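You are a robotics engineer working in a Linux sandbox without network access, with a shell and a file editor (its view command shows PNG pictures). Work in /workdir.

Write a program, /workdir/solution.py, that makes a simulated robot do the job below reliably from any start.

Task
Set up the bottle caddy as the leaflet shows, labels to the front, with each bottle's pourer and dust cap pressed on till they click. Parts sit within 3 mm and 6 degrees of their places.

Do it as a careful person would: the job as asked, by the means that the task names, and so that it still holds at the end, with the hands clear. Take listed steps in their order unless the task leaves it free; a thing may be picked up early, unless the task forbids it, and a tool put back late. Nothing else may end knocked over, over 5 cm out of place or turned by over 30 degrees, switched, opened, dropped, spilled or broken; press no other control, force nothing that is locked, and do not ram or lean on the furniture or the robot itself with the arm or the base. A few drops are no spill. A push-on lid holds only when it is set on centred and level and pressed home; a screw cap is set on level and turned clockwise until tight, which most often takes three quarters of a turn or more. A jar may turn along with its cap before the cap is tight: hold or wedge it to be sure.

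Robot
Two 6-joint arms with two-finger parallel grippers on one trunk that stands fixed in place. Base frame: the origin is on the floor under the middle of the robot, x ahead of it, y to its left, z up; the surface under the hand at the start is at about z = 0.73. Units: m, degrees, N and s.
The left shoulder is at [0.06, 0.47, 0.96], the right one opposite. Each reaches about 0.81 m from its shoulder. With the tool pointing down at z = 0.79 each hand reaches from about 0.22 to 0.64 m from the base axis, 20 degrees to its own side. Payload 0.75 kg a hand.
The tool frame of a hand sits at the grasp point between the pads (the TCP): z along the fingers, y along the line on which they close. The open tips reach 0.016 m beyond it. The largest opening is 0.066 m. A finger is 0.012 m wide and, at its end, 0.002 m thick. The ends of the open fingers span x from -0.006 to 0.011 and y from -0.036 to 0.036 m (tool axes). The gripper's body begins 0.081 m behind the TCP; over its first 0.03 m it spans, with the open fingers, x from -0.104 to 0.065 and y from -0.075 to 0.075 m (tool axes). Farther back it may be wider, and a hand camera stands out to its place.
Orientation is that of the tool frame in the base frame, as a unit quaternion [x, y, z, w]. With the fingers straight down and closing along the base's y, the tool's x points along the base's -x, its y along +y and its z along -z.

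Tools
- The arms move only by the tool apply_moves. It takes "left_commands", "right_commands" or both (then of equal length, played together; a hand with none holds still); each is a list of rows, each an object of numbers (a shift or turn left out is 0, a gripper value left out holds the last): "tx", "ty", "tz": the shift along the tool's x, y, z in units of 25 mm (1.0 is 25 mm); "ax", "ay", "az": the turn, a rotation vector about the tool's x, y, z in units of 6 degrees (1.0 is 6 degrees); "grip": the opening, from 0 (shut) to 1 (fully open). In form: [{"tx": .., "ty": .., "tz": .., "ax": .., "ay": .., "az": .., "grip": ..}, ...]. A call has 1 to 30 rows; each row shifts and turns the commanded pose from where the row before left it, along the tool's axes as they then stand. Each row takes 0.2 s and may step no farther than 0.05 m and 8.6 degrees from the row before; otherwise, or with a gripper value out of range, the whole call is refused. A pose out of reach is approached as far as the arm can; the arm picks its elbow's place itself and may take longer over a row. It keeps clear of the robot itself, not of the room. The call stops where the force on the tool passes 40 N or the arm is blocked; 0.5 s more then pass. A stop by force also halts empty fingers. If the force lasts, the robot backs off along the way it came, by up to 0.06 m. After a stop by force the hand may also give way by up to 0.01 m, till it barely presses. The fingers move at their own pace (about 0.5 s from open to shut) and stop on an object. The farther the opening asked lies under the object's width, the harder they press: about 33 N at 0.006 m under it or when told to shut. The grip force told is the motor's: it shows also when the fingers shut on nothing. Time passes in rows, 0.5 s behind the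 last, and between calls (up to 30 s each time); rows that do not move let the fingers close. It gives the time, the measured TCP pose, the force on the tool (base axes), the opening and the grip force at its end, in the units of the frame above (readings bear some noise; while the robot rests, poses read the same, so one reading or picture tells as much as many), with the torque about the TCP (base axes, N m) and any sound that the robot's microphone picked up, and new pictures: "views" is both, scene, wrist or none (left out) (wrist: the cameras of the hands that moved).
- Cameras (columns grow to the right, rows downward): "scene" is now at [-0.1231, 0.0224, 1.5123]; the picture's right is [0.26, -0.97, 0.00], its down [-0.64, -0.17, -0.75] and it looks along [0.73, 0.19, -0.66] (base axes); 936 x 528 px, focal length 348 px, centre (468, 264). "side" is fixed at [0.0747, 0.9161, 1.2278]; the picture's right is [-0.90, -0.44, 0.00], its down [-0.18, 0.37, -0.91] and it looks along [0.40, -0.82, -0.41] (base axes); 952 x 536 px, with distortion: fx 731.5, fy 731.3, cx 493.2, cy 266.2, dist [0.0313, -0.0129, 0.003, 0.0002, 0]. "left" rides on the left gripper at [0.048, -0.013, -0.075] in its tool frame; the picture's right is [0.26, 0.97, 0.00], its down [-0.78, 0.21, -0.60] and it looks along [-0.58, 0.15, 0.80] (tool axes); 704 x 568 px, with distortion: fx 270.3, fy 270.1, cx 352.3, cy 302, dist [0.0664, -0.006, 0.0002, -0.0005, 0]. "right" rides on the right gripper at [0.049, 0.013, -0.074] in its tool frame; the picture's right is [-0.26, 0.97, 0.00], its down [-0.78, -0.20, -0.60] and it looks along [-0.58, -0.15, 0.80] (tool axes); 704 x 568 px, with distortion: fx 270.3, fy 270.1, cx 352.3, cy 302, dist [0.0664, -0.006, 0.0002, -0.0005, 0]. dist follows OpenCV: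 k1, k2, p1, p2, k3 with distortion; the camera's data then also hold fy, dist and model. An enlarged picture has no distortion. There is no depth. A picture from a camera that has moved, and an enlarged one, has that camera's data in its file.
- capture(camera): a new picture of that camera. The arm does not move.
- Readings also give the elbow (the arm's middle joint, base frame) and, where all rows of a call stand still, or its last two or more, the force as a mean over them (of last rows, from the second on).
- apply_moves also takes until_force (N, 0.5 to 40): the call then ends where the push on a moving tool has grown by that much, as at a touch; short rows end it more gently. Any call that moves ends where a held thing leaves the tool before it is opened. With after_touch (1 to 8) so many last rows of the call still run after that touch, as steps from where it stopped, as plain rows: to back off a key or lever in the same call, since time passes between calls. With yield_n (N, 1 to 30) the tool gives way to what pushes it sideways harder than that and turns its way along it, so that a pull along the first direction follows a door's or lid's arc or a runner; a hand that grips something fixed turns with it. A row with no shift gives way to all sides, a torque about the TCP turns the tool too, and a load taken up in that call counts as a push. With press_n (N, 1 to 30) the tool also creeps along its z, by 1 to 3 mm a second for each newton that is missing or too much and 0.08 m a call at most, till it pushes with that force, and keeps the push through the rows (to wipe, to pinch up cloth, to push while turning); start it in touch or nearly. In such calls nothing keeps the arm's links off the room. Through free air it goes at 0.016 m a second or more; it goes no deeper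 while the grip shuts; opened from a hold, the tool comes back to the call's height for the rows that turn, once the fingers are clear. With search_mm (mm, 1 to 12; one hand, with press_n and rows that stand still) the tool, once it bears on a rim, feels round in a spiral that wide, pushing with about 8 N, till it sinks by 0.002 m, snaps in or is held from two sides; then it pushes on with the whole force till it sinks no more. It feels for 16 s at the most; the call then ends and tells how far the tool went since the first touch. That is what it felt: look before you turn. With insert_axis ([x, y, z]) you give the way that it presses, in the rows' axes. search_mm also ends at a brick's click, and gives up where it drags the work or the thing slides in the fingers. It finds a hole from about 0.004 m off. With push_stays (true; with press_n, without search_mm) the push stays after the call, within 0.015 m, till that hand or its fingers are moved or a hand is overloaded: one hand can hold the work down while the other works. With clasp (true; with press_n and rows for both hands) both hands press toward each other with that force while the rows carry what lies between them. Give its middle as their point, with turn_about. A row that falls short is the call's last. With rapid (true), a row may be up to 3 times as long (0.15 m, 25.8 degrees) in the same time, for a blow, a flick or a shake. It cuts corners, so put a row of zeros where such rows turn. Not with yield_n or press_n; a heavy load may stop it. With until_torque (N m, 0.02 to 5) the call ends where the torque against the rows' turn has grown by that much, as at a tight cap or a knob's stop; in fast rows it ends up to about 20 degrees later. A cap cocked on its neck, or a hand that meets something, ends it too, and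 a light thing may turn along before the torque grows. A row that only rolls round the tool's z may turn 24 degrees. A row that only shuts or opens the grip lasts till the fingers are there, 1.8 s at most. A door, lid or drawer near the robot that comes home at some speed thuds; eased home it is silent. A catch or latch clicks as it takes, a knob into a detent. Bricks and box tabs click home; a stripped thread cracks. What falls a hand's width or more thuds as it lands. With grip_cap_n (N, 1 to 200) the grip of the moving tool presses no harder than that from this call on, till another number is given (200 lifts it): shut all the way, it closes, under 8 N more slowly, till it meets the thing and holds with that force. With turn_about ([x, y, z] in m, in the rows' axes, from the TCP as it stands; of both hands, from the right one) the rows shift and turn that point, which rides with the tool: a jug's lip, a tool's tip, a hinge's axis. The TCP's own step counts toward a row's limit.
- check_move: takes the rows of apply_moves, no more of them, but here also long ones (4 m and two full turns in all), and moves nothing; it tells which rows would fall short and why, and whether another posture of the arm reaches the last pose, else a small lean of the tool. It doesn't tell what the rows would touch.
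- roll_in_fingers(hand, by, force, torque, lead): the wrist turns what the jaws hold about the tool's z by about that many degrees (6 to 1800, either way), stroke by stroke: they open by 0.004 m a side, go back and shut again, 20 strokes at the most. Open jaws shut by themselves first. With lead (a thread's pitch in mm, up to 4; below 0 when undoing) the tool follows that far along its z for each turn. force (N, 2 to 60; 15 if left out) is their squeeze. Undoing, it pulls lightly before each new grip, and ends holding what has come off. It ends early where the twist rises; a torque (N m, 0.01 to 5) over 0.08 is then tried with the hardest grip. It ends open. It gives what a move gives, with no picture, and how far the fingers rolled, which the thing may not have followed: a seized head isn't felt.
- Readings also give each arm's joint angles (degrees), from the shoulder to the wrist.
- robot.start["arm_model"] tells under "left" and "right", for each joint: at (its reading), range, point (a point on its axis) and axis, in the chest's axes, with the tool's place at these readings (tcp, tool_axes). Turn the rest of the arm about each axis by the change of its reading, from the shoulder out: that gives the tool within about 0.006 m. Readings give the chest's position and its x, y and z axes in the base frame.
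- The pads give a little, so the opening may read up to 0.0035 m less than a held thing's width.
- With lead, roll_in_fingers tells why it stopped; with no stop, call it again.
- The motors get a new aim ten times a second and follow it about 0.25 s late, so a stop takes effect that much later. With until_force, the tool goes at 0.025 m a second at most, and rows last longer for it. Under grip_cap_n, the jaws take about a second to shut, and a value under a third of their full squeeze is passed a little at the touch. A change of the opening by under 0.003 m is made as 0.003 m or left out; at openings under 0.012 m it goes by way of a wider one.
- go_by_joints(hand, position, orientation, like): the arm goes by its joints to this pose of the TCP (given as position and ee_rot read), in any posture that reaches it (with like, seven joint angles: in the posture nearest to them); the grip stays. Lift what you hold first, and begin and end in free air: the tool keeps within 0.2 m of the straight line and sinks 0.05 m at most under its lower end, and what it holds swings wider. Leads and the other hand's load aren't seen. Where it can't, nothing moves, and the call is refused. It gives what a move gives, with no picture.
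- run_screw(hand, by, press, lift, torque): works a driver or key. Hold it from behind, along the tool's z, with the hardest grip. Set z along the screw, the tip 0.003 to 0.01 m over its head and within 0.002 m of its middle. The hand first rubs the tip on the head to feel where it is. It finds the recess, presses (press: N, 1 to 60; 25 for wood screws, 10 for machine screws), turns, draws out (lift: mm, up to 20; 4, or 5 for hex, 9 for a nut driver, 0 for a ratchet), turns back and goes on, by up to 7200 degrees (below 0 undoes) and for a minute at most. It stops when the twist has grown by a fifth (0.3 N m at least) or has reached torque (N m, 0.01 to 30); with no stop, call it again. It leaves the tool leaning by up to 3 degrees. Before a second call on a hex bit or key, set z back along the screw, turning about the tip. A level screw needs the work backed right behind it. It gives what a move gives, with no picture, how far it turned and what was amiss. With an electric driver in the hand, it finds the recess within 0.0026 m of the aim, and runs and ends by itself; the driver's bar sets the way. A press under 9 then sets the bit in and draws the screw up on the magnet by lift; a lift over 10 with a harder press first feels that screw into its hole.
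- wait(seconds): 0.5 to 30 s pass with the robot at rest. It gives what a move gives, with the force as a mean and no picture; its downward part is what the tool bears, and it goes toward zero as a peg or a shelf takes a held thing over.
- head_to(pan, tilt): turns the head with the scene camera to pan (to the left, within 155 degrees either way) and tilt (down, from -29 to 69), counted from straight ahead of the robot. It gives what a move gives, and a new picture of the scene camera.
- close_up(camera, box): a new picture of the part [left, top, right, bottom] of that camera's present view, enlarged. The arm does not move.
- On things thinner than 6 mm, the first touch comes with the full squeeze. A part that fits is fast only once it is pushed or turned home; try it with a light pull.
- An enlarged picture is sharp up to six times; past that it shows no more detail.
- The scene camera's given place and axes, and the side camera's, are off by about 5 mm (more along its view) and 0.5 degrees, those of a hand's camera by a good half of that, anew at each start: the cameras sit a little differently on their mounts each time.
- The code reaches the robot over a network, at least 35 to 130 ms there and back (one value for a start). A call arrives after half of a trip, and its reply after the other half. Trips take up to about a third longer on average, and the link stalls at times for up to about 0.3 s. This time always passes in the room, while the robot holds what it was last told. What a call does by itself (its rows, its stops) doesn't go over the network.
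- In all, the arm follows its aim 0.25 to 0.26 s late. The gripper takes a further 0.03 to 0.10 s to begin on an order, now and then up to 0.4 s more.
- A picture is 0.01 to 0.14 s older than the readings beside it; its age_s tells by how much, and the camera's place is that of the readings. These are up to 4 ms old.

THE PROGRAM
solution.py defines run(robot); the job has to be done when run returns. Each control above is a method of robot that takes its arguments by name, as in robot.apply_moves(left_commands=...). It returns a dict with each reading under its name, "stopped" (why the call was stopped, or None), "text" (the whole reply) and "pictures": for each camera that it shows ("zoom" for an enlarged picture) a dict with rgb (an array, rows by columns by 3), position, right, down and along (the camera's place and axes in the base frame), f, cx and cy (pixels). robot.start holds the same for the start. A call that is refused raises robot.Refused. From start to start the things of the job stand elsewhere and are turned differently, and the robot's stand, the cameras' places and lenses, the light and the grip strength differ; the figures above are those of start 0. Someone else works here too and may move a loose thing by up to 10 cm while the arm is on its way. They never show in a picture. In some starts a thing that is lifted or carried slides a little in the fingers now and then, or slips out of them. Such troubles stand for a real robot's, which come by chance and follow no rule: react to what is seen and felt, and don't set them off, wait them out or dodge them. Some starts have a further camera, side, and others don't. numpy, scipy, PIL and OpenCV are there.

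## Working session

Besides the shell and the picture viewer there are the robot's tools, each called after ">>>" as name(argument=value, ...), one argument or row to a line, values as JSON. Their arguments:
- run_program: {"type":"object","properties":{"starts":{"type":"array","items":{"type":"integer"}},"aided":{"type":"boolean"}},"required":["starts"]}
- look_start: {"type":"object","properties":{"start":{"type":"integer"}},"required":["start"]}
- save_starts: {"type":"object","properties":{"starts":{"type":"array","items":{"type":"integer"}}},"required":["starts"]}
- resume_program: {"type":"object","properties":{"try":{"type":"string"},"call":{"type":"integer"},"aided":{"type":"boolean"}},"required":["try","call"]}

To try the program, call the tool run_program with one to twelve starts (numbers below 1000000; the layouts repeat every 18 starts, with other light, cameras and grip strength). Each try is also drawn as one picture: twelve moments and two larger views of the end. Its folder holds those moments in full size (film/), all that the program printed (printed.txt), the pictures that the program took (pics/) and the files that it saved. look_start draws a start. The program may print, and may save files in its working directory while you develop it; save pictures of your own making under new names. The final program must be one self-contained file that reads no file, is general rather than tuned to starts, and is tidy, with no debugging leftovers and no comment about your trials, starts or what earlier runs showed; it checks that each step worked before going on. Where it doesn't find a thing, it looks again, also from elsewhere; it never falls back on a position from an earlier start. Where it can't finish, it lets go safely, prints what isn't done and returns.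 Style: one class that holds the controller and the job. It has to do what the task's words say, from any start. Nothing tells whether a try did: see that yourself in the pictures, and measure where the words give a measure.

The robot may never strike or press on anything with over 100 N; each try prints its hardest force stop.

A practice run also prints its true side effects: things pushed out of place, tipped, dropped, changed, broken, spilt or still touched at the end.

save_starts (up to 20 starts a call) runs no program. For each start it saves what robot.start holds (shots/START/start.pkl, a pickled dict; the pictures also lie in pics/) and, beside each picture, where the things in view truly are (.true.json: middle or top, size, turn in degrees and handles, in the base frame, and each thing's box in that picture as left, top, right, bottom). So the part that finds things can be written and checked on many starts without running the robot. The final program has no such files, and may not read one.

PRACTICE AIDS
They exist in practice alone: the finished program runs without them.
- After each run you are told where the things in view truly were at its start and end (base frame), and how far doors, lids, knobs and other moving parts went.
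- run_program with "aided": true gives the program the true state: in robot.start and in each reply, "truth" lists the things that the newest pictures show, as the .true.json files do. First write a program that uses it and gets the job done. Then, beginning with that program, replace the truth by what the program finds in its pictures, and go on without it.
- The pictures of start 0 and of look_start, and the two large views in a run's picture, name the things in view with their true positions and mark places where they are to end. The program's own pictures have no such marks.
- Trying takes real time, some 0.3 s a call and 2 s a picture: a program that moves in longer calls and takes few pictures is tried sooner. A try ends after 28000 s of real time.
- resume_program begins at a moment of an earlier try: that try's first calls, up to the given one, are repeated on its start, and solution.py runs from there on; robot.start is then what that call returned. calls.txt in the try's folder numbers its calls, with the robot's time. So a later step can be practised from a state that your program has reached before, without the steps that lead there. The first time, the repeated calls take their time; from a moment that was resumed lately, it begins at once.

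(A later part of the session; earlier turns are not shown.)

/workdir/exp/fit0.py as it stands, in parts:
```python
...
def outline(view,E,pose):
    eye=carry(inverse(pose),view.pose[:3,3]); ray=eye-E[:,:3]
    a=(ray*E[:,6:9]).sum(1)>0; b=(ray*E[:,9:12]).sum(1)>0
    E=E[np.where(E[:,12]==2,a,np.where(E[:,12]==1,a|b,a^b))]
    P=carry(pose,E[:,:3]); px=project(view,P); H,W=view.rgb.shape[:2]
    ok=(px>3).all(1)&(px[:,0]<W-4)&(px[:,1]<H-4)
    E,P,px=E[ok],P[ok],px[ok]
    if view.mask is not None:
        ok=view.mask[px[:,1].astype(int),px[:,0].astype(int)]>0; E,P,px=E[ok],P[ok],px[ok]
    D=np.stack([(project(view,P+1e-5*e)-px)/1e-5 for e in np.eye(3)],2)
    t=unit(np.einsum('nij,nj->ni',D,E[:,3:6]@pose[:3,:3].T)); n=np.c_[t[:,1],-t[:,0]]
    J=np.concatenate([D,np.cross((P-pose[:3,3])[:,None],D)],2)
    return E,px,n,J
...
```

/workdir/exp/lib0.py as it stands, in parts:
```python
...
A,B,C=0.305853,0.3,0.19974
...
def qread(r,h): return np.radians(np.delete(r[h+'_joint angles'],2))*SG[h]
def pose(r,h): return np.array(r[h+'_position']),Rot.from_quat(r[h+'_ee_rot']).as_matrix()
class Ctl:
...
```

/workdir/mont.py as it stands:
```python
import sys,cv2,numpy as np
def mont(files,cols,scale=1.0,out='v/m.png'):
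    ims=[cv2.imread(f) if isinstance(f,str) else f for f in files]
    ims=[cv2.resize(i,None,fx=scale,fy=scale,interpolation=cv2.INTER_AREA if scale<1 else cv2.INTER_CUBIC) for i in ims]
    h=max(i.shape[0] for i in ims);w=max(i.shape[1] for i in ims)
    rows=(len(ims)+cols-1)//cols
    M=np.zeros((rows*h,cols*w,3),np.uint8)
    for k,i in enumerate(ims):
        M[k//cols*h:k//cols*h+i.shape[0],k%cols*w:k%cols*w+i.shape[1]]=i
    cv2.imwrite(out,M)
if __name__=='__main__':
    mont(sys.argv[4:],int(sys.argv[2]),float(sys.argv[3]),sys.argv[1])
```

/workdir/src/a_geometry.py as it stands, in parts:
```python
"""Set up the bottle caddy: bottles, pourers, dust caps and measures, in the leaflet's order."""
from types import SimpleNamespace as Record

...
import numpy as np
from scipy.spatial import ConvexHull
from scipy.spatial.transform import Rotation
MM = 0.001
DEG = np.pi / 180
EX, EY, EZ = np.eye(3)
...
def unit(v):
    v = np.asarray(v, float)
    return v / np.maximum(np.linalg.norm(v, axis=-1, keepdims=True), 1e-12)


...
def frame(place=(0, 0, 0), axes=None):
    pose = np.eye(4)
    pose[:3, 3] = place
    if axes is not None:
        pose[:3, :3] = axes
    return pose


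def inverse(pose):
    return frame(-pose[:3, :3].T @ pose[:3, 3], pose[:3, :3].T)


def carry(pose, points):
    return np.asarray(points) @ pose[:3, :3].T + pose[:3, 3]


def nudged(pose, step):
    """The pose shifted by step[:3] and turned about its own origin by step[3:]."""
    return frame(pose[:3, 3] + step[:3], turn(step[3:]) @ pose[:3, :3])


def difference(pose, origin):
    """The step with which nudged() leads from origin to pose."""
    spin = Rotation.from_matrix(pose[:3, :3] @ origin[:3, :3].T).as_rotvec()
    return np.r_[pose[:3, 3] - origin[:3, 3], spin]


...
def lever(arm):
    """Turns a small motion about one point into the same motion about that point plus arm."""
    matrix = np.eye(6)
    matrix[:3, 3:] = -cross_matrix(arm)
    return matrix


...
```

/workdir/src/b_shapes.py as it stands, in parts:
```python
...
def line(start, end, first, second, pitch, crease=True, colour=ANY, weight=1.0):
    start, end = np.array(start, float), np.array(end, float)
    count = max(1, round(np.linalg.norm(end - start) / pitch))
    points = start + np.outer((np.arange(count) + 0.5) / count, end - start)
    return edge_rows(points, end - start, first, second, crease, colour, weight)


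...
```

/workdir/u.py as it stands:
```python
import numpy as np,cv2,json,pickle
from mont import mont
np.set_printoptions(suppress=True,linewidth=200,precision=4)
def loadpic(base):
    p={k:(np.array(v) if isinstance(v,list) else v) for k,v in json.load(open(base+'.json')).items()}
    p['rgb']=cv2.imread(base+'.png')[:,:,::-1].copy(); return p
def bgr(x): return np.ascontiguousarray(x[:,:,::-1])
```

View /workdir/v/lay.png

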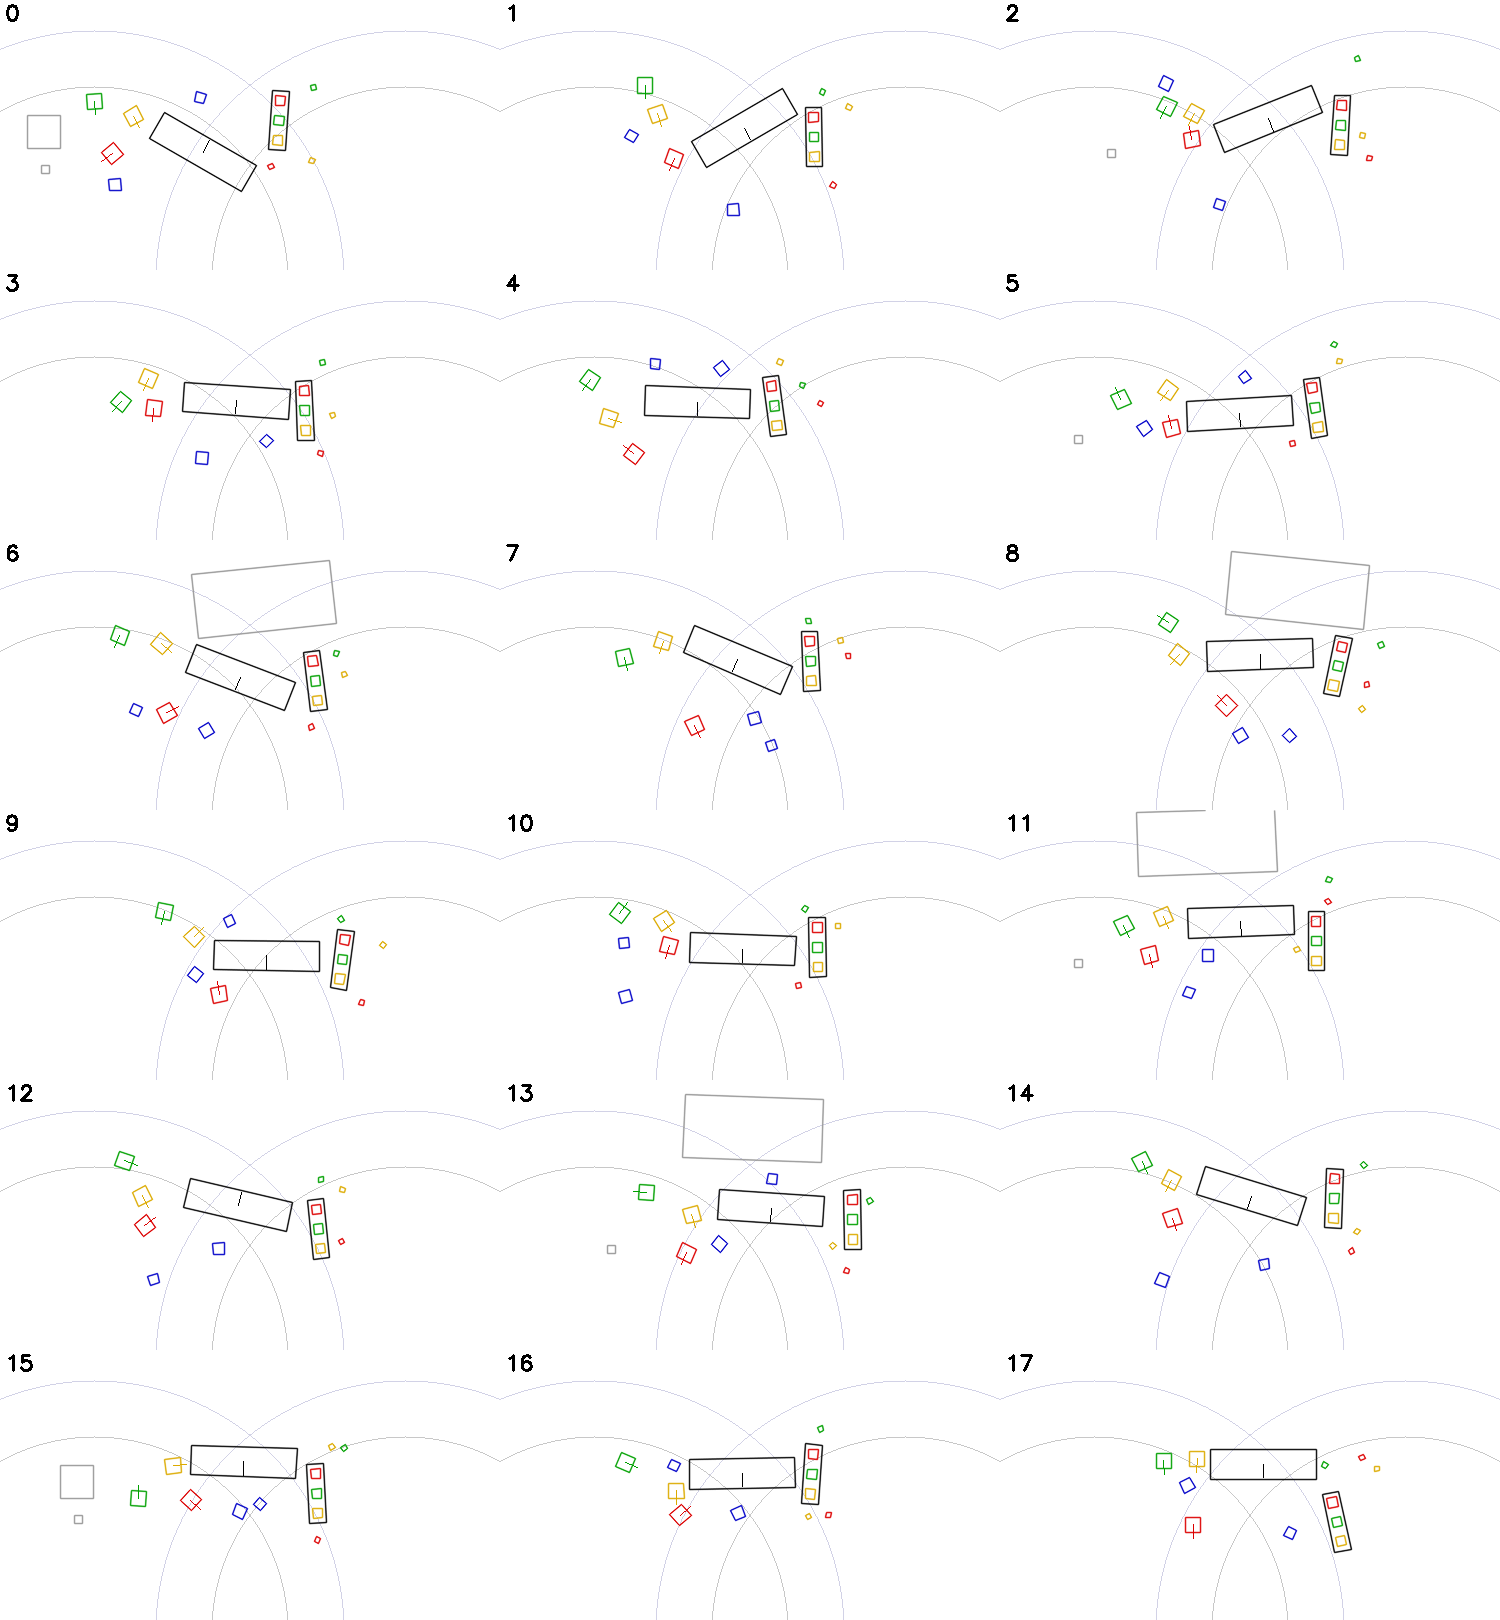

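View /workdir/v/a.png

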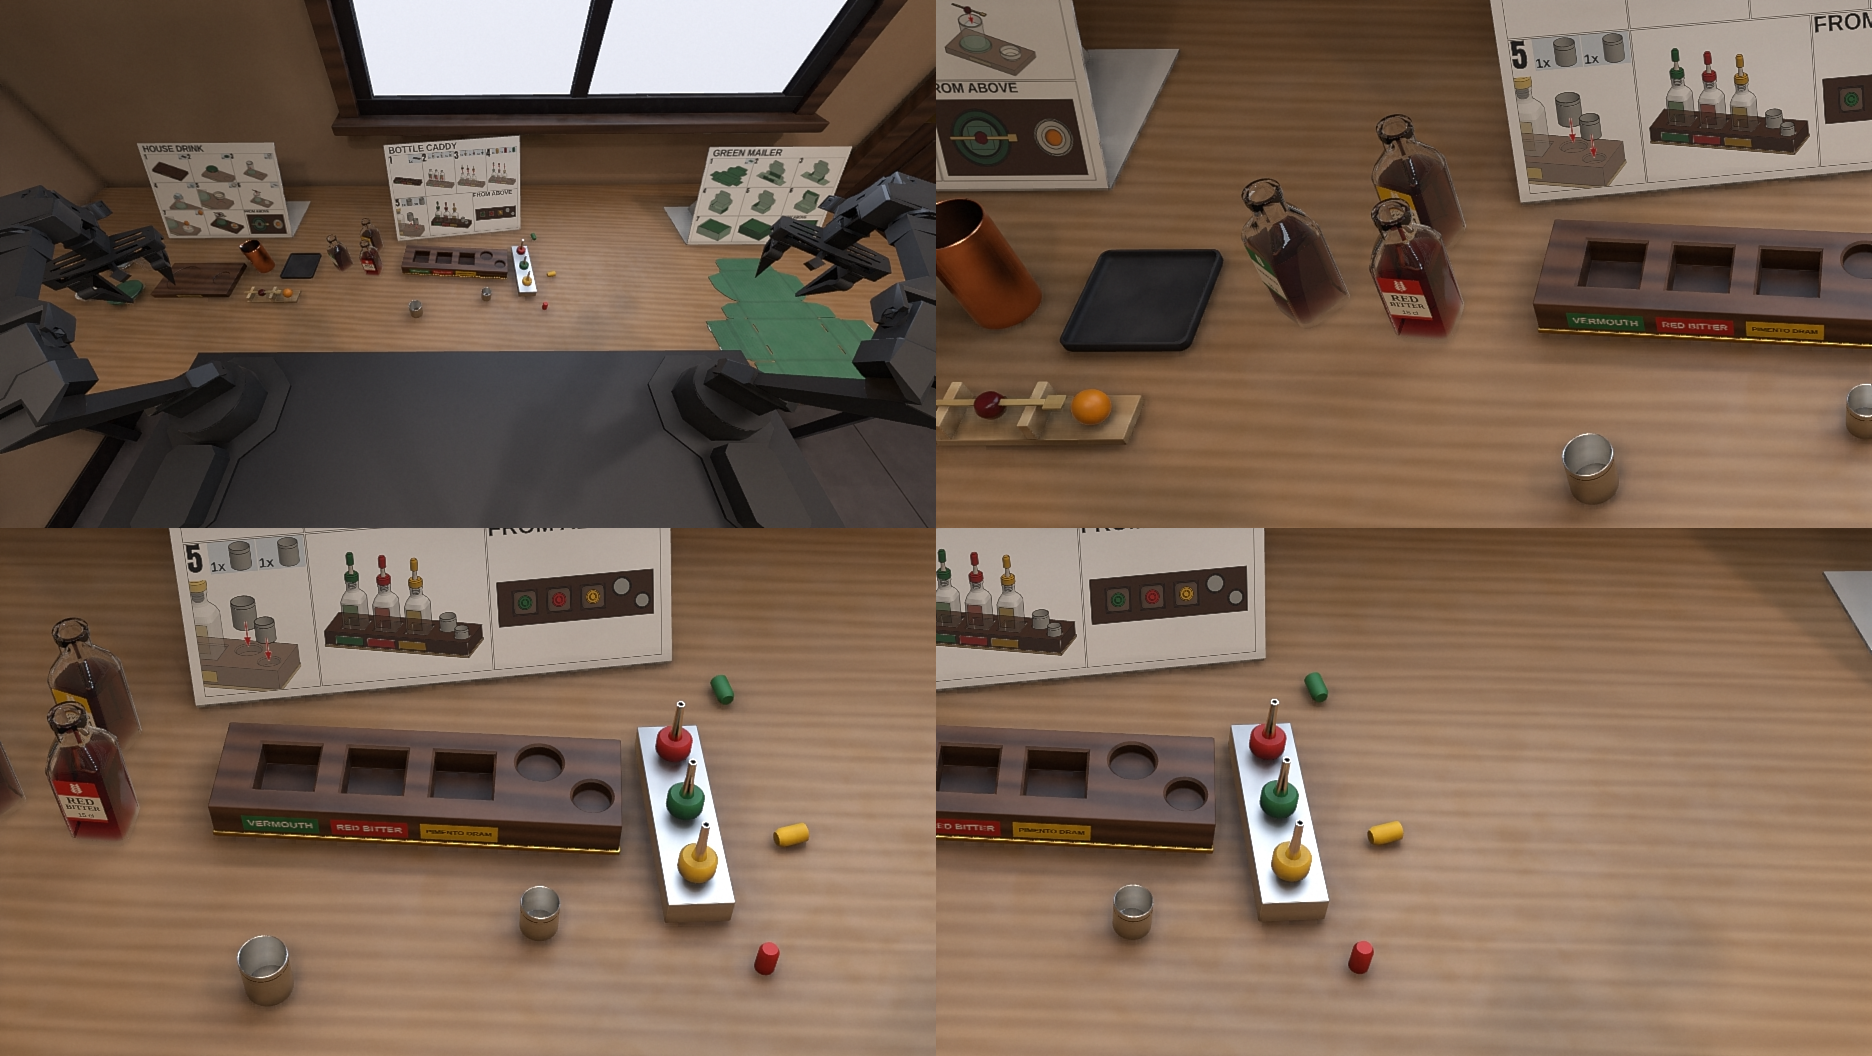

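```bash
cd /workdir; cat > src/c_arm.py <<'E'


# ---------------------------------------------------------------- the arms

SIDES = {"left": 1, "right": -1}
SHOULDER = {hand: np.array([0.06, 0.47 * side, 0.96]) for hand, side in SIDES.items()}
READING_SIGNS = {"left": np.array([-1, 1, 1, -1, 1, -1]), "right": np.ones(6)}
UPPER_ARM, FOREARM, WRIST_TO_TCP = 0.305853, 0.3, 0.19974
ELBOW_CRANK = np.arctan2(0.05955, 0.3)
JOINT_LOW = np.array([-175, -104, 2, -175, -105, -175]) * DEG
JOINT_HIGH = np.array([175, 70, 178, 175, 126, 175]) * DEG
# How an arm differs from its readings: joint zeros, give under load, foot and camera mount.
ZEROS, GIVE, FOOT, MOUNT = (slice(6 * k, 6 * k + 6) for k in range(4))
ARM_ERROR_SIGMA = np.r_[np.array([1.5, 1.5, 1.5, 3, 3, 3]) * DEG, np.array([0, 0.03, 0.05, 0.2, 0.2, 0]) * DEG,
                        np.array([8, 8, 8]) * MM, np.array([0.3, 0.3, 0]) * DEG,
                        np.array([3, 3, 3]) * MM, np.array([0.3, 0.3, 0.3]) * DEG]


def about_z(angle):
    c, s = np.cos(angle), np.sin(angle)
    return np.array([[c, -s, 0], [s, c, 0], [0, 0, 1]])


def about_y(angle):
    c, s = np.cos(angle), np.sin(angle)
    return np.array([[c, 0, s], [0, 1, 0], [-s, 0, c]])


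def tool_axes(heading, tilt):
    """The fingers point down, leaning by tilt toward the heading."""
    return about_z(heading) @ about_y(np.pi - tilt)


def linkage(hand, q):
    """The tool's pose, a point on each joint's axis, and the axes."""
    plane = about_z(q[0])
    elbow = SHOULDER[hand] + UPPER_ARM * plane @ about_y(q[1] + ELBOW_CRANK)[:, 2]
    forearm = plane @ about_y(q[1] + q[2]) @ about_z(q[3])
    wrist = elbow + FOREARM * forearm[:, 2]
    axes = forearm @ about_y(q[4]) @ about_z(q[5])
    return (frame(wrist + WRIST_TO_TCP * axes[:, 2], axes),
            np.array([SHOULDER[hand], SHOULDER[hand], elbow, wrist, wrist, wrist]),
            np.array([EZ, plane[:, 1], plane[:, 1], forearm[:, 2], forearm[:, 1], axes[:, 2]]))


def tool_pose(hand, q):
    return linkage(hand, q)[0]


def jacobian(hand, q):
    pose, points, axes = linkage(hand, q)
    return np.vstack([np.cross(axes, pose[:3, 3] - points).T, axes.T])


def gravity_torques(hand, q, load):
    """What the links' weights and a load (N) at the TCP put on each joint."""
    pose, points, axes = linkage(hand, q)
    weights = [(1, 8, (points[1] + points[2]) / 2), (2, 7, (points[2] + points[3]) / 2),
               (5, 9, points[3] + 0.07 * pose[:3, 2]), (5, load, pose[:3, 3])]
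    sinking = np.cross(axes, EZ)
    return sum(weight * ((place - points) * sinking).sum(1) * (np.arange(6) <= last) for last, weight, place in weights)


def foot_pose(hand, error):
    return nudged(frame(SHOULDER[hand]), error[FOOT]) @ frame(-SHOULDER[hand])


def true_pose(hand, q, error, load=0.0):
    """Where the tool is in the room when the joints read q."""
    return foot_pose(hand, error) @ tool_pose(hand, q + error[ZEROS] + error[GIVE] * gravity_torques(hand, q, load))


def read_pose(reply, hand):
    return frame(reply[f"{hand}_position"], Rotation.from_quat(reply[f"{hand}_ee_rot"]).as_matrix())


def read_joints(reply, hand):
    """The joint readings, which are rounded coarsely, sharpened with the pose reading."""
    q = np.delete(reply[f"{hand}_joint angles"], 2) * READING_SIGNS[hand] * DEG
    weight = np.repeat([6.0, 0.6], 3)
    slope = jacobian(hand, q) * weight[:, None]
    miss = difference(read_pose(reply, hand), tool_pose(hand, q)) * weight
    return q + np.linalg.solve(slope.T @ slope + np.eye(6), slope.T @ miss)
E
cat > src/d_camera.py <<'E'


# ---------------------------------------------------------------- cameras and self-calibration

SCENE_ERROR_SIGMA = np.r_[np.full(3, 7 * MM), np.full(3, 0.5 * DEG)]
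UNSTEADY_SIGMA = np.r_[np.full(3, 0.2 * MM), np.full(3, 0.04 * DEG)]


def make_view(picture, camera, reply, mount=None, load=0.0):
    """A picture with its lens and with what is needed to place the camera."""
    axes = Rotation.from_matrix(np.c_[picture["right"], picture["down"], picture["along"]]).as_matrix()
    view = Record(camera=camera, rgb=np.asarray(picture["rgb"]), pose=frame(picture["position"], axes),
                  focal=np.array([picture["f"], picture.get("fy", picture["f"])]),
                  centre=np.array([picture["cx"], picture["cy"]]) - 0.5,
                  dist=np.array(picture.get("dist", np.zeros(5)), float), load=load)
    view.mount = view.pose
    if camera in SIDES:
        view.joints, view.gap = read_joints(reply, camera), reply[f"{camera}_finger_gap"]
        view.mount = inverse(tool_pose(camera, view.joints)) @ view.pose
    return view


def camera_pose(view, error):
    if view.camera in SIDES:
        return true_pose(view.camera, view.joints, error, view.load) @ nudged(view.mount, error[MOUNT])
    return nudged(view.mount, error)


def project(view, points):
    local = carry(inverse(view.pose), points)
    x, y = np.moveaxis(np.clip(local[..., :2] / np.maximum(local[..., 2:], 1e-4), -2, 2), -1, 0)
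    k1, k2, p1, p2, _ = view.dist
    r = x * x + y * y
    gain = 1 + k1 * r + k2 * r * r
    bent = [x * gain + 2 * p1 * x * y + p2 * (r + 2 * x * x), y * gain + p1 * (r + 2 * y * y) + 2 * p2 * x * y]
    return np.stack(bent, -1) * view.focal + view.centre


def local_rays(view, pixels):
    flat = (np.asarray(pixels, float).reshape(-1, 1, 2) - view.centre) / view.focal
    straight = cv2.undistortPointsIter(flat, np.eye(3), view.dist, None, None, (3, 30, 1e-8))[:, 0]
    return unit(np.c_[straight, np.ones(len(straight))])


def rays(view, pixels):
    return local_rays(view, pixels) @ view.pose[:3, :3].T


def features(view):
    sift = cv2.SIFT_create(1500, contrastThreshold=0.02, enable_precise_upscale=True)
    grey = cv2.normalize(cv2.cvtColor(view.rgb, cv2.COLOR_RGB2GRAY), None, 0, 255, cv2.NORM_MINMAX)
    keys, looks = sift.compute(grey, [key for key in sift.detect(grey) if key.size < 12])
    if len(keys) < 8:
        return np.zeros((0, 3)), np.zeros((0, 128))
    return local_rays(view, [key.pt for key in keys]), np.sqrt(looks / looks.sum(1, keepdims=True))


def sum_by(index, values, count):
    total = np.zeros((count, *values.shape[1:]))
    np.add.at(total, index, values)
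    return total


def landmarks(views):
    """Points that several views show, and their sightings: which view, which point, along which ray."""
    local, looks = zip(*map(features, views))
    world = [ray @ view.pose[:3, :3].T for ray, view in zip(local, views)]
    eyes = np.array([view.pose[:3, 3] for view in views])
    first = np.cumsum([0] + [len(ray) for ray in local])
    links = [np.zeros((0, 2), int)]
    for i, j in itertools.combinations([k for k, ray in enumerate(local) if len(ray)], 2):
        unlike = 1 - looks[i] @ looks[j].T
        best, two = unlike.argmin(1), np.partition(unlike, 1, axis=1)
        a = np.flatnonzero((two[:, 0] < 0.4 * two[:, 1]) & (unlike.argmin(0)[best] == np.arange(len(best))))
        skew = (unit(np.cross(eyes[i] - eyes[j], world[i][a])) * world[j][best[a]]).sum(1)
        a = a[abs(skew) < 0.2]
        if len(a) >= 8:
            links.append(np.c_[first[i] + a, first[j] + best[a]])
    links = np.vstack(links)
    count, point = connected_components(coo_matrix((np.ones(len(links)), links.T), (first[-1],) * 2), directed=False)
    seer, world = np.repeat(np.arange(len(views)), np.diff(first)), np.vstack(world)
    across = np.eye(3) - world[:, :, None] * world[:, None]
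    normal = sum_by(point, across, count) + 1e-9 * np.eye(3)
    places = np.linalg.solve(normal, sum_by(point, across @ eyes[seer, :, None], count))[..., 0]
    astray = (unit(places[point] - eyes[seer]) * world).sum(1) < np.cos(0.15)
    sound = (np.bincount(point) >= 3) & (np.bincount(point, astray) == 0) & (np.linalg.eigvalsh(normal)[:, 0] > 0.02)
    keep = sound[point]
    return places[sound], seer[keep], (np.cumsum(sound) - 1)[point[keep]], np.vstack(local)[keep]


def adjust_bundle(views):
    """Finds the errors of arms and cameras with which all views agree on where the landmarks are.

    Returns them, the landmarks, and for each camera the number of views that have a good share in it."""
    places, seer, point, local = landmarks(views)
    sigma = {"left": ARM_ERROR_SIGMA, "right": ARM_ERROR_SIGMA, "scene": SCENE_ERROR_SIGMA}
    sigma.update({k: UNSTEADY_SIGMA * (view.camera in SIDES) for k, view in enumerate(views)})
    ends = np.cumsum([len(s) for s in sigma.values()])
    span = {name: slice(end - len(s), end) for (name, s), end in zip(sigma.items(), ends)}
    state, size = np.zeros(ends[-1]), 6 * len(views)
    for tolerance in np.r_[np.geomspace(0.1, 0.001, 16), np.full(6, 0.001)]:
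        poses, slope = [], np.zeros((len(views), 6, len(state)))
        for k, view in enumerate(views):
            error = state[span[view.camera]] * sigma[view.camera]
            pose = camera_pose(view, error)
            slope[k, :, span[view.camera]] = np.transpose([difference(camera_pose(view, error + step), pose) * 100
                                                           for step in np.diag(sigma[view.camera]) / 100])
            slope[k, :, span[k]] = np.diag(sigma[k])
            poses.append(nudged(pose, state[span[k]] * sigma[k]))
        poses, slope = np.array(poses)[seer], slope.reshape(size, -1)
        seen, way = np.einsum("nij,nj->ni", poses[:, :3, :3], local), places[point] - poses[:, :3, 3]
        miss = seen - unit(way)
        trust = 1 / (1 + (miss ** 2).sum(1) / tolerance ** 2)
        by_point = (np.eye(3) - seen[:, :, None] * seen[:, None]) / np.linalg.norm(way, axis=1)[:, None, None]
        both = np.concatenate([-by_point, np.cross(np.eye(3), seen[:, None]), by_point], axis=2)
        weighted = both.transpose(0, 2, 1) * (trust / tolerance ** 2)[:, None, None]
        normal, pull = weighted @ both, (weighted @ miss[..., None])[..., 0]
        loose = np.linalg.inv(sum_by(point, normal[:, 6:, 6:], len(places)) + 10 * np.eye(3))
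        tie = np.zeros((len(places), len(views), 3, 6))
        np.add.at(tie, (point, seer), normal[:, 6:, :6])
        tie = tie.transpose(0, 2, 1, 3).reshape(-1, 3, size)
        follow, drift = (loose @ tie).reshape(-1, size), (loose @ sum_by(point, pull[:, 6:, None], len(places))).ravel()
        stiffness = block_diag(*sum_by(seer, normal[:, :6, :6], len(views))) - tie.reshape(-1, size).T @ follow
        force = sum_by(seer, pull[:, :6], len(views)).ravel() - tie.reshape(-1, size).T @ drift
        step = np.linalg.solve(slope.T @ stiffness @ slope + np.eye(len(state)), slope.T @ force - state)
        state += step
        places = places + (drift - follow @ (slope @ step)).reshape(-1, 3)
    agreeing = np.bincount(seer, trust > 0.5, len(views)) >= 20
    cameras = ("left", "right", "scene")
    return ({camera: state[span[camera]] * sigma[camera] for camera in cameras},
            places[np.bincount(point, trust > 0.4, len(places)) >= 3],
            {camera: sum(good for good, view in zip(agreeing, views) if view.camera == camera) for camera in cameras})
E
python3 - <<'E'
s=open('/workdir/src/a_geometry.py').read()
s=s.replace('from types import','import itertools\nfrom types import').replace('from scipy.spatial import','from scipy.linalg import block_diag\nfrom scipy.sparse import coo_matrix\nfrom scipy.sparse.csgraph import connected_components\nfrom scipy.spatial import')
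open('/workdir/src/a_geometry.py','w').write(s)
E
cat > S.py <<'E'
import glob
from u import *
for _f in sorted(glob.glob('/workdir/src/*.py')): exec(compile(open(_f).read(),_f,'exec'))
def loadlog(run):
    L=pickle.load(open(run+'/log.pkl','rb'))
    V=[]
    for e in L:
        if e['pic'] is None: continue
        v=make_view(e['pic'],'scene' if e['tag'].startswith('scene') else e['h'],e['r']); v.tag=e['tag']; v.r=e['r']; V.append(v)
    return V
def showerr(e):
    for h in SIDES: print(' ',h,'z',np.round(e[h][ZEROS]/DEG,2),'g',np.round(e[h][GIVE][1:5]/DEG,3),'foot',np.round(e[h][FOOT][:3]/MM,1),np.round(e[h][FOOT][3:5]/DEG,2),'mount',np.round(e[h][MOUNT][:3]/MM,1),np.round(e[h][MOUNT][3:]/DEG,2))
    print('  scene',np.round(e['scene'][:3]/MM,1),np.round(e['scene'][3:]/DEG,2))
U6=np.r_[[MM]*3,[DEG]*3]
E
cat > exp/c1.py <<'E'
import sys; sys.path[:0]=['.']
from S import *
import time
for run in ['runs/007_start3','runs/007_start8','runs/007_start12']:
    V=loadlog(run); sc=[v for v in V if v.tag=='scenez']; R={h:[v for v in V if v.tag=='rand' and v.camera==h] for h in SIDES}
    print('mount scatter',np.std([difference(v.mount,R['left'][0].mount)/U6 for v in R['left']],0))
    t=time.time(); e,P,n=adjust_bundle(sc+R['left']+R['right']); print(run,time.time()-t,len(P),n); showerr(e)
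    pickle.dump((e,P),open(run+'/err.pkl','wb'))
    for k in range(3):
        t=time.time(); e2,P,n=adjust_bundle(sc[:3]+R['left'][k*10:k*10+10]+R['right'][k*10:k*10+10]); print(' sub',round(time.time()-t),len(P),n)
        A=[];B=[]
        for h,s in SIDES.items():
            for q in[[-40*s,45,60,0,75,0],[-10*s,30,90,0,60,60],[-50*s,60,25,20,45,0],[-30*s,50,50,-30,45,-60],[-60*s,40,70,0,70,-90]]:
                q=np.radians(q); A.append(true_pose(h,q,e[h])); B.append(true_pose(h,q,e2[h]))
        D=np.array([difference(b,a) for a,b in zip(A,B)]); G=np.vstack([lever(a[:3,3])[:3] for a in A]); g=np.linalg.lstsq(G,D[:,:3].ravel(),rcond=None)[0]
        print('    gauge rot',np.round(g[3:]/DEG,2),'resid mm',np.round(np.linalg.norm((D[:,:3].ravel()-G@g).reshape(-1,3),axis=1)/MM,1),'deg',np.round(np.linalg.norm(D[:,3:],axis=1).max()/DEG,2))
E
python3 exp/c1.py
```

```text
mount scatter [0.1369 0.1495 0.1345 0.0546 0.0483 0.0284]
runs/007_start3 39.7557213306427 1076 {'left': np.int64(36), 'right': np.int64(36), 'scene': np.int64(6)}
  left z [ 0.15 -0.02  0.21 -0.87 -4.6  -1.19] g [-0.012 -0.031  0.127  0.108] foot [-12.3   2.2   0.8] [-0.19 -0.09] mount [ 0.1  1.1 -0.1] [ 0.18  0.15 -0.02]
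  right z [-1.49 -0.31 -0.04  4.08  1.43  1.3 ] g [ 0.014 -0.059  0.043  0.033] foot [ 3.9 -1.4  1.5] [0.11 0.12] mount [ 0.4  1.9 -3.4] [-0.1   0.05 -0.  ]
  scene [ 0.1  2.2 -0.5] [ 0.21 -0.36 -0.37]
 sub 7 545 {'left': np.int64(9), 'right': np.int64(8), 'scene': np.int64(3)}
    gauge rot [-0.11 -0.07 -0.03] resid mm [0.4 0.7 0.8 0.5 0.5 0.4 0.6 0.3 0.5 0.2] deg 0.18
 sub 7 583 {'left': np.int64(10), 'right': np.int64(10), 'scene': np.int64(3)}
    gauge rot [0.14 0.   0.13] resid mm [0.7 0.5 1.3 0.6 1.4 0.7 0.3 1.3 0.5 1. ] deg 0.15
 sub 8 563 {'left': np.int64(10), 'right': np.int64(10), 'scene': np.int64(3)}
    gauge rot [0.04 0.14 0.03] resid mm [0.2 0.5 0.5 0.2 0.3 0.2 0.4 0.3 0.3 0.4] deg 0.24
mount scatter [0.1438 0.1529 0.1419 0.0694 0.0634 0.029 ]
runs/007_start8 37.3441207408905 1144 {'left': np.int64(35), 'right': np.int64(34), 'scene': np.int64(5)}
  left z [-0.84 -0.14  0.25  2.29  0.3   4.43] g [-0.     0.02   0.002 -0.04 ] foot [-1.8 -2.5  1.6] [0.08 0.09] mount [ 2.9  3.1 -3.6] [ 0.04 -0.05  0.01]
  right z [ 0.32  0.05 -0.11 -1.29  1.1  -0.74] g [-0.002  0.033  0.045 -0.028] foot [-1.4  0.9  3. ] [-0.18  0.13] mount [2.9 1.  3. ] [ 0.04  0.09 -0.01]
  scene [ 2.4  1.2 -3.5] [ 0.4 -0.7  0.1]
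 sub 7 484 {'left': np.int64(8), 'right': np.int64(9), 'scene': np.int64(3)}
    gauge rot [0.06 0.03 0.02] resid mm [0.3 0.2 0.2 0.2 0.3 0.2 0.2 0.7 0.2 0.4] deg 0.1
 sub 7 453 {'left': np.int64(10), 'right': np.int64(10), 'scene': np.int64(3)}
    gauge rot [-0.04 -0.02  0.02] resid mm [0.6 0.6 0.9 0.8 0.8 0.7 0.7 1.  0.6 0.8] deg 0.12
 sub 7 440 {'left': np.int64(10), 'right': np.int64(9), 'scene': np.int64(3)}
    gauge rot [ 0.02 -0.05 -0.01] resid mm [0.2 0.3 0.3 0.3 0.3 0.2 0.3 0.3 0.2 0.3] deg 0.08
mount scatter [0.1049 0.1352 0.1475 0.0507 0.0455 0.0293]
runs/007_start12 37.10126566886902 1051 {'left': np.int64(36), 'right': np.int64(36), 'scene': np.int64(6)}
  left z [ 0.57 -0.08  0.04 -2.43 -0.54 -0.92] g [-0.     0.007 -0.046 -0.091] foot [-1.1 -1.2  0.1] [-0.17  0.1 ] mount [ 1.9  2.6 -4.4] [ 0.16 -0.15 -0.04]
  right z [-0.46  0.49 -0.75  0.92  2.31 -3.17] g [ 0.006 -0.003  0.032  0.007] foot [ 1.2 -3.9 -2. ] [ 0.07 -0.21] mount [ 1.7 -0.5 -3.4] [-0.26  0.34 -0.02]
  scene [-0.1  3.9  1.4] [ 0.41  0.28 -0.01]
 sub 7 527 {'left': np.int64(9), 'right': np.int64(9), 'scene': np.int64(3)}
    gauge rot [-0.07  0.05 -0.03] resid mm [0.4 0.5 0.9 0.3 0.8 0.4 0.3 0.5 0.4 0.4] deg 0.1
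 sub 7 538 {'left': np.int64(10), 'right': np.int64(10), 'scene': np.int64(3)}
    gauge rot [-0.06 -0.01 -0.03] resid mm [0.5 0.2 0.8 0.4 0.9 0.4 0.1 0.9 0.3 0.7] deg 0.14
 sub 6 542 {'left': np.int64(10), 'right': np.int64(9), 'scene': np.int64(3)}
    gauge rot [ 0.08 -0.04  0.08] resid mm [0.2 0.1 0.2 0.1 0.3 0.2 0.2 0.2 0.3 0.3] deg 0.1
```

```bash
cd /workdir; cat >> S.py <<'E'
def calibrated(run):
    V=loadlog(run); e,P=pickle.load(open(run+'/err.pkl','rb'))
    for v in V: v.pose=camera_pose(v,e[v.camera])
    return V,e,P
E
python3 - <<'E'
import sys; sys.path[:0]=['/workdir']
from S import *
V,e,P=calibrated('runs/007_start3')
H=[v for v in V if v.tag=='hand']
mont([bgr(v.rgb) for v in H[:9]],3,.9,'v/a.png')
E
```

```text
(no output)
```

View /workdir/v/a.png

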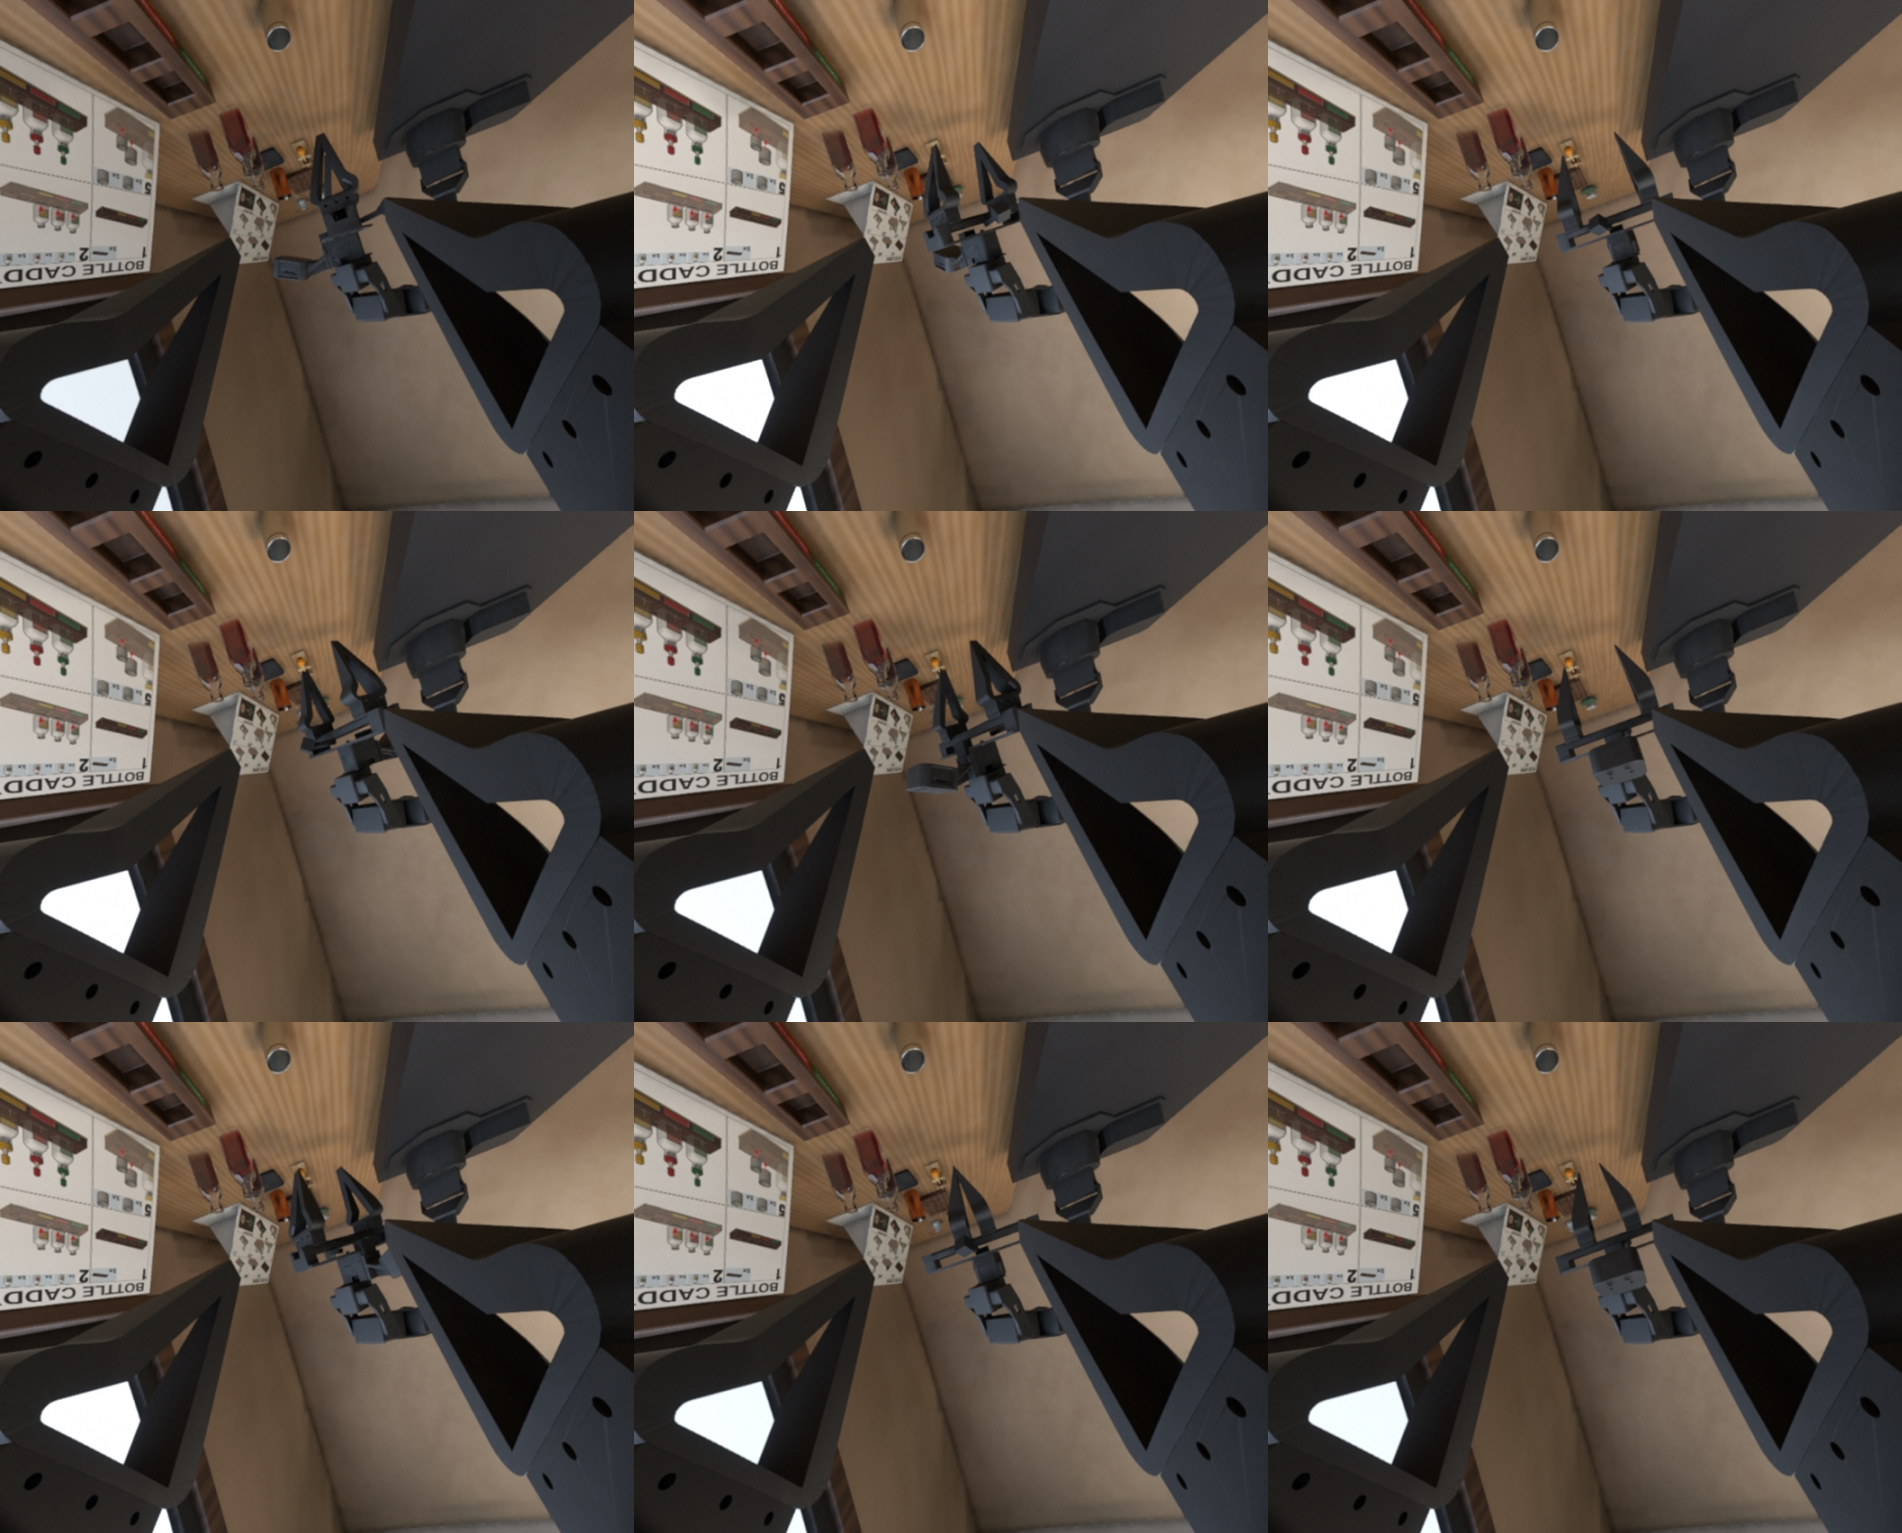

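```bash
cd /workdir; cat >> S.py <<'E'
def rectify(v,pose,o,a,b,ra,rb,s=3,grid=20,lines=True):
    A,B=np.meshgrid(np.arange(ra[0],ra[1],1/s),np.arange(rb[0],rb[1],1/s*np.sign(rb[1]-rb[0])))
    P=carry(pose,(np.array(o)+A[...,None]*np.array(a)+B[...,None]*np.array(b))*MM)
    im=cv2.remap(bgr(v.rgb),project(v,P).astype(np.float32),None,cv2.INTER_CUBIC); im=(255*(im/255)**.65).astype(np.uint8); ov=im.copy()
    for x in range(-400,400,grid):
        X=int((x-ra[0])*s); Y=int((x-rb[0])*s*np.sign(rb[1]-rb[0]))
        cv2.line(ov,(X,0),(X,9999 if lines else 8),(0,255,0)); cv2.line(ov,(0,Y),(9999 if lines else 8,Y),(0,255,0))
        for i in(im,ov): cv2.putText(i,str(x),(X+1,12),0,.35,(255,255,0)); cv2.putText(i,str(x),(1,Y-1),0,.35,(255,255,0))
    return cv2.addWeighted(im,.7,ov,.3,0)
E
python3 - <<'E'
import sys; sys.path[:0]=['/workdir']
from S import *
V,e,P=calibrated('runs/007_start3')
H=[v for v in V if v.tag=='hand']
def T(v):
    o='left' if v.camera=='right' else 'right'; return true_pose(o,read_joints(v.r,o),e[o])
for v in H: print(np.round(carry(inverse(T(v)),v.pose[:3,3])/MM))
mont([rectify(H[0],T(H[0]),[0,0,0],EX,EZ,(-130,90),(-230,30)),rectify(H[9],T(H[9]),[0,0,0],EX,EZ,(-130,90),(-230,30)),rectify(H[2],T(H[2]),[0,0,0],EY,EZ,(-110,110),(-230,30)),
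rectify(H[0],T(H[0]),[0,-36,0],EX,EZ,(-55,55),(-105,25),6,10),rectify(H[2],T(H[2]),[5,0,0],EY,EZ,(-80,30),(-105,25),6,10),rectify(H[5],T(H[5]),[-85,0,0],EY,EZ,(-110,110),(-230,30))],3,1,'v/a.png')
E
```

```text
[  12. -325. -103.]
[ 237. -220. -101.]
[ 323.   13. -101.]
[ 217.  239. -102.]
[-219. -238. -102.]
[-323.  -14. -103.]
[-239.  218. -103.]
[ 323.   13. -103.]
[-323.  -14. -104.]
[  45.  328. -107.]
[-198.  264. -106.]
[-326.   46. -108.]
```

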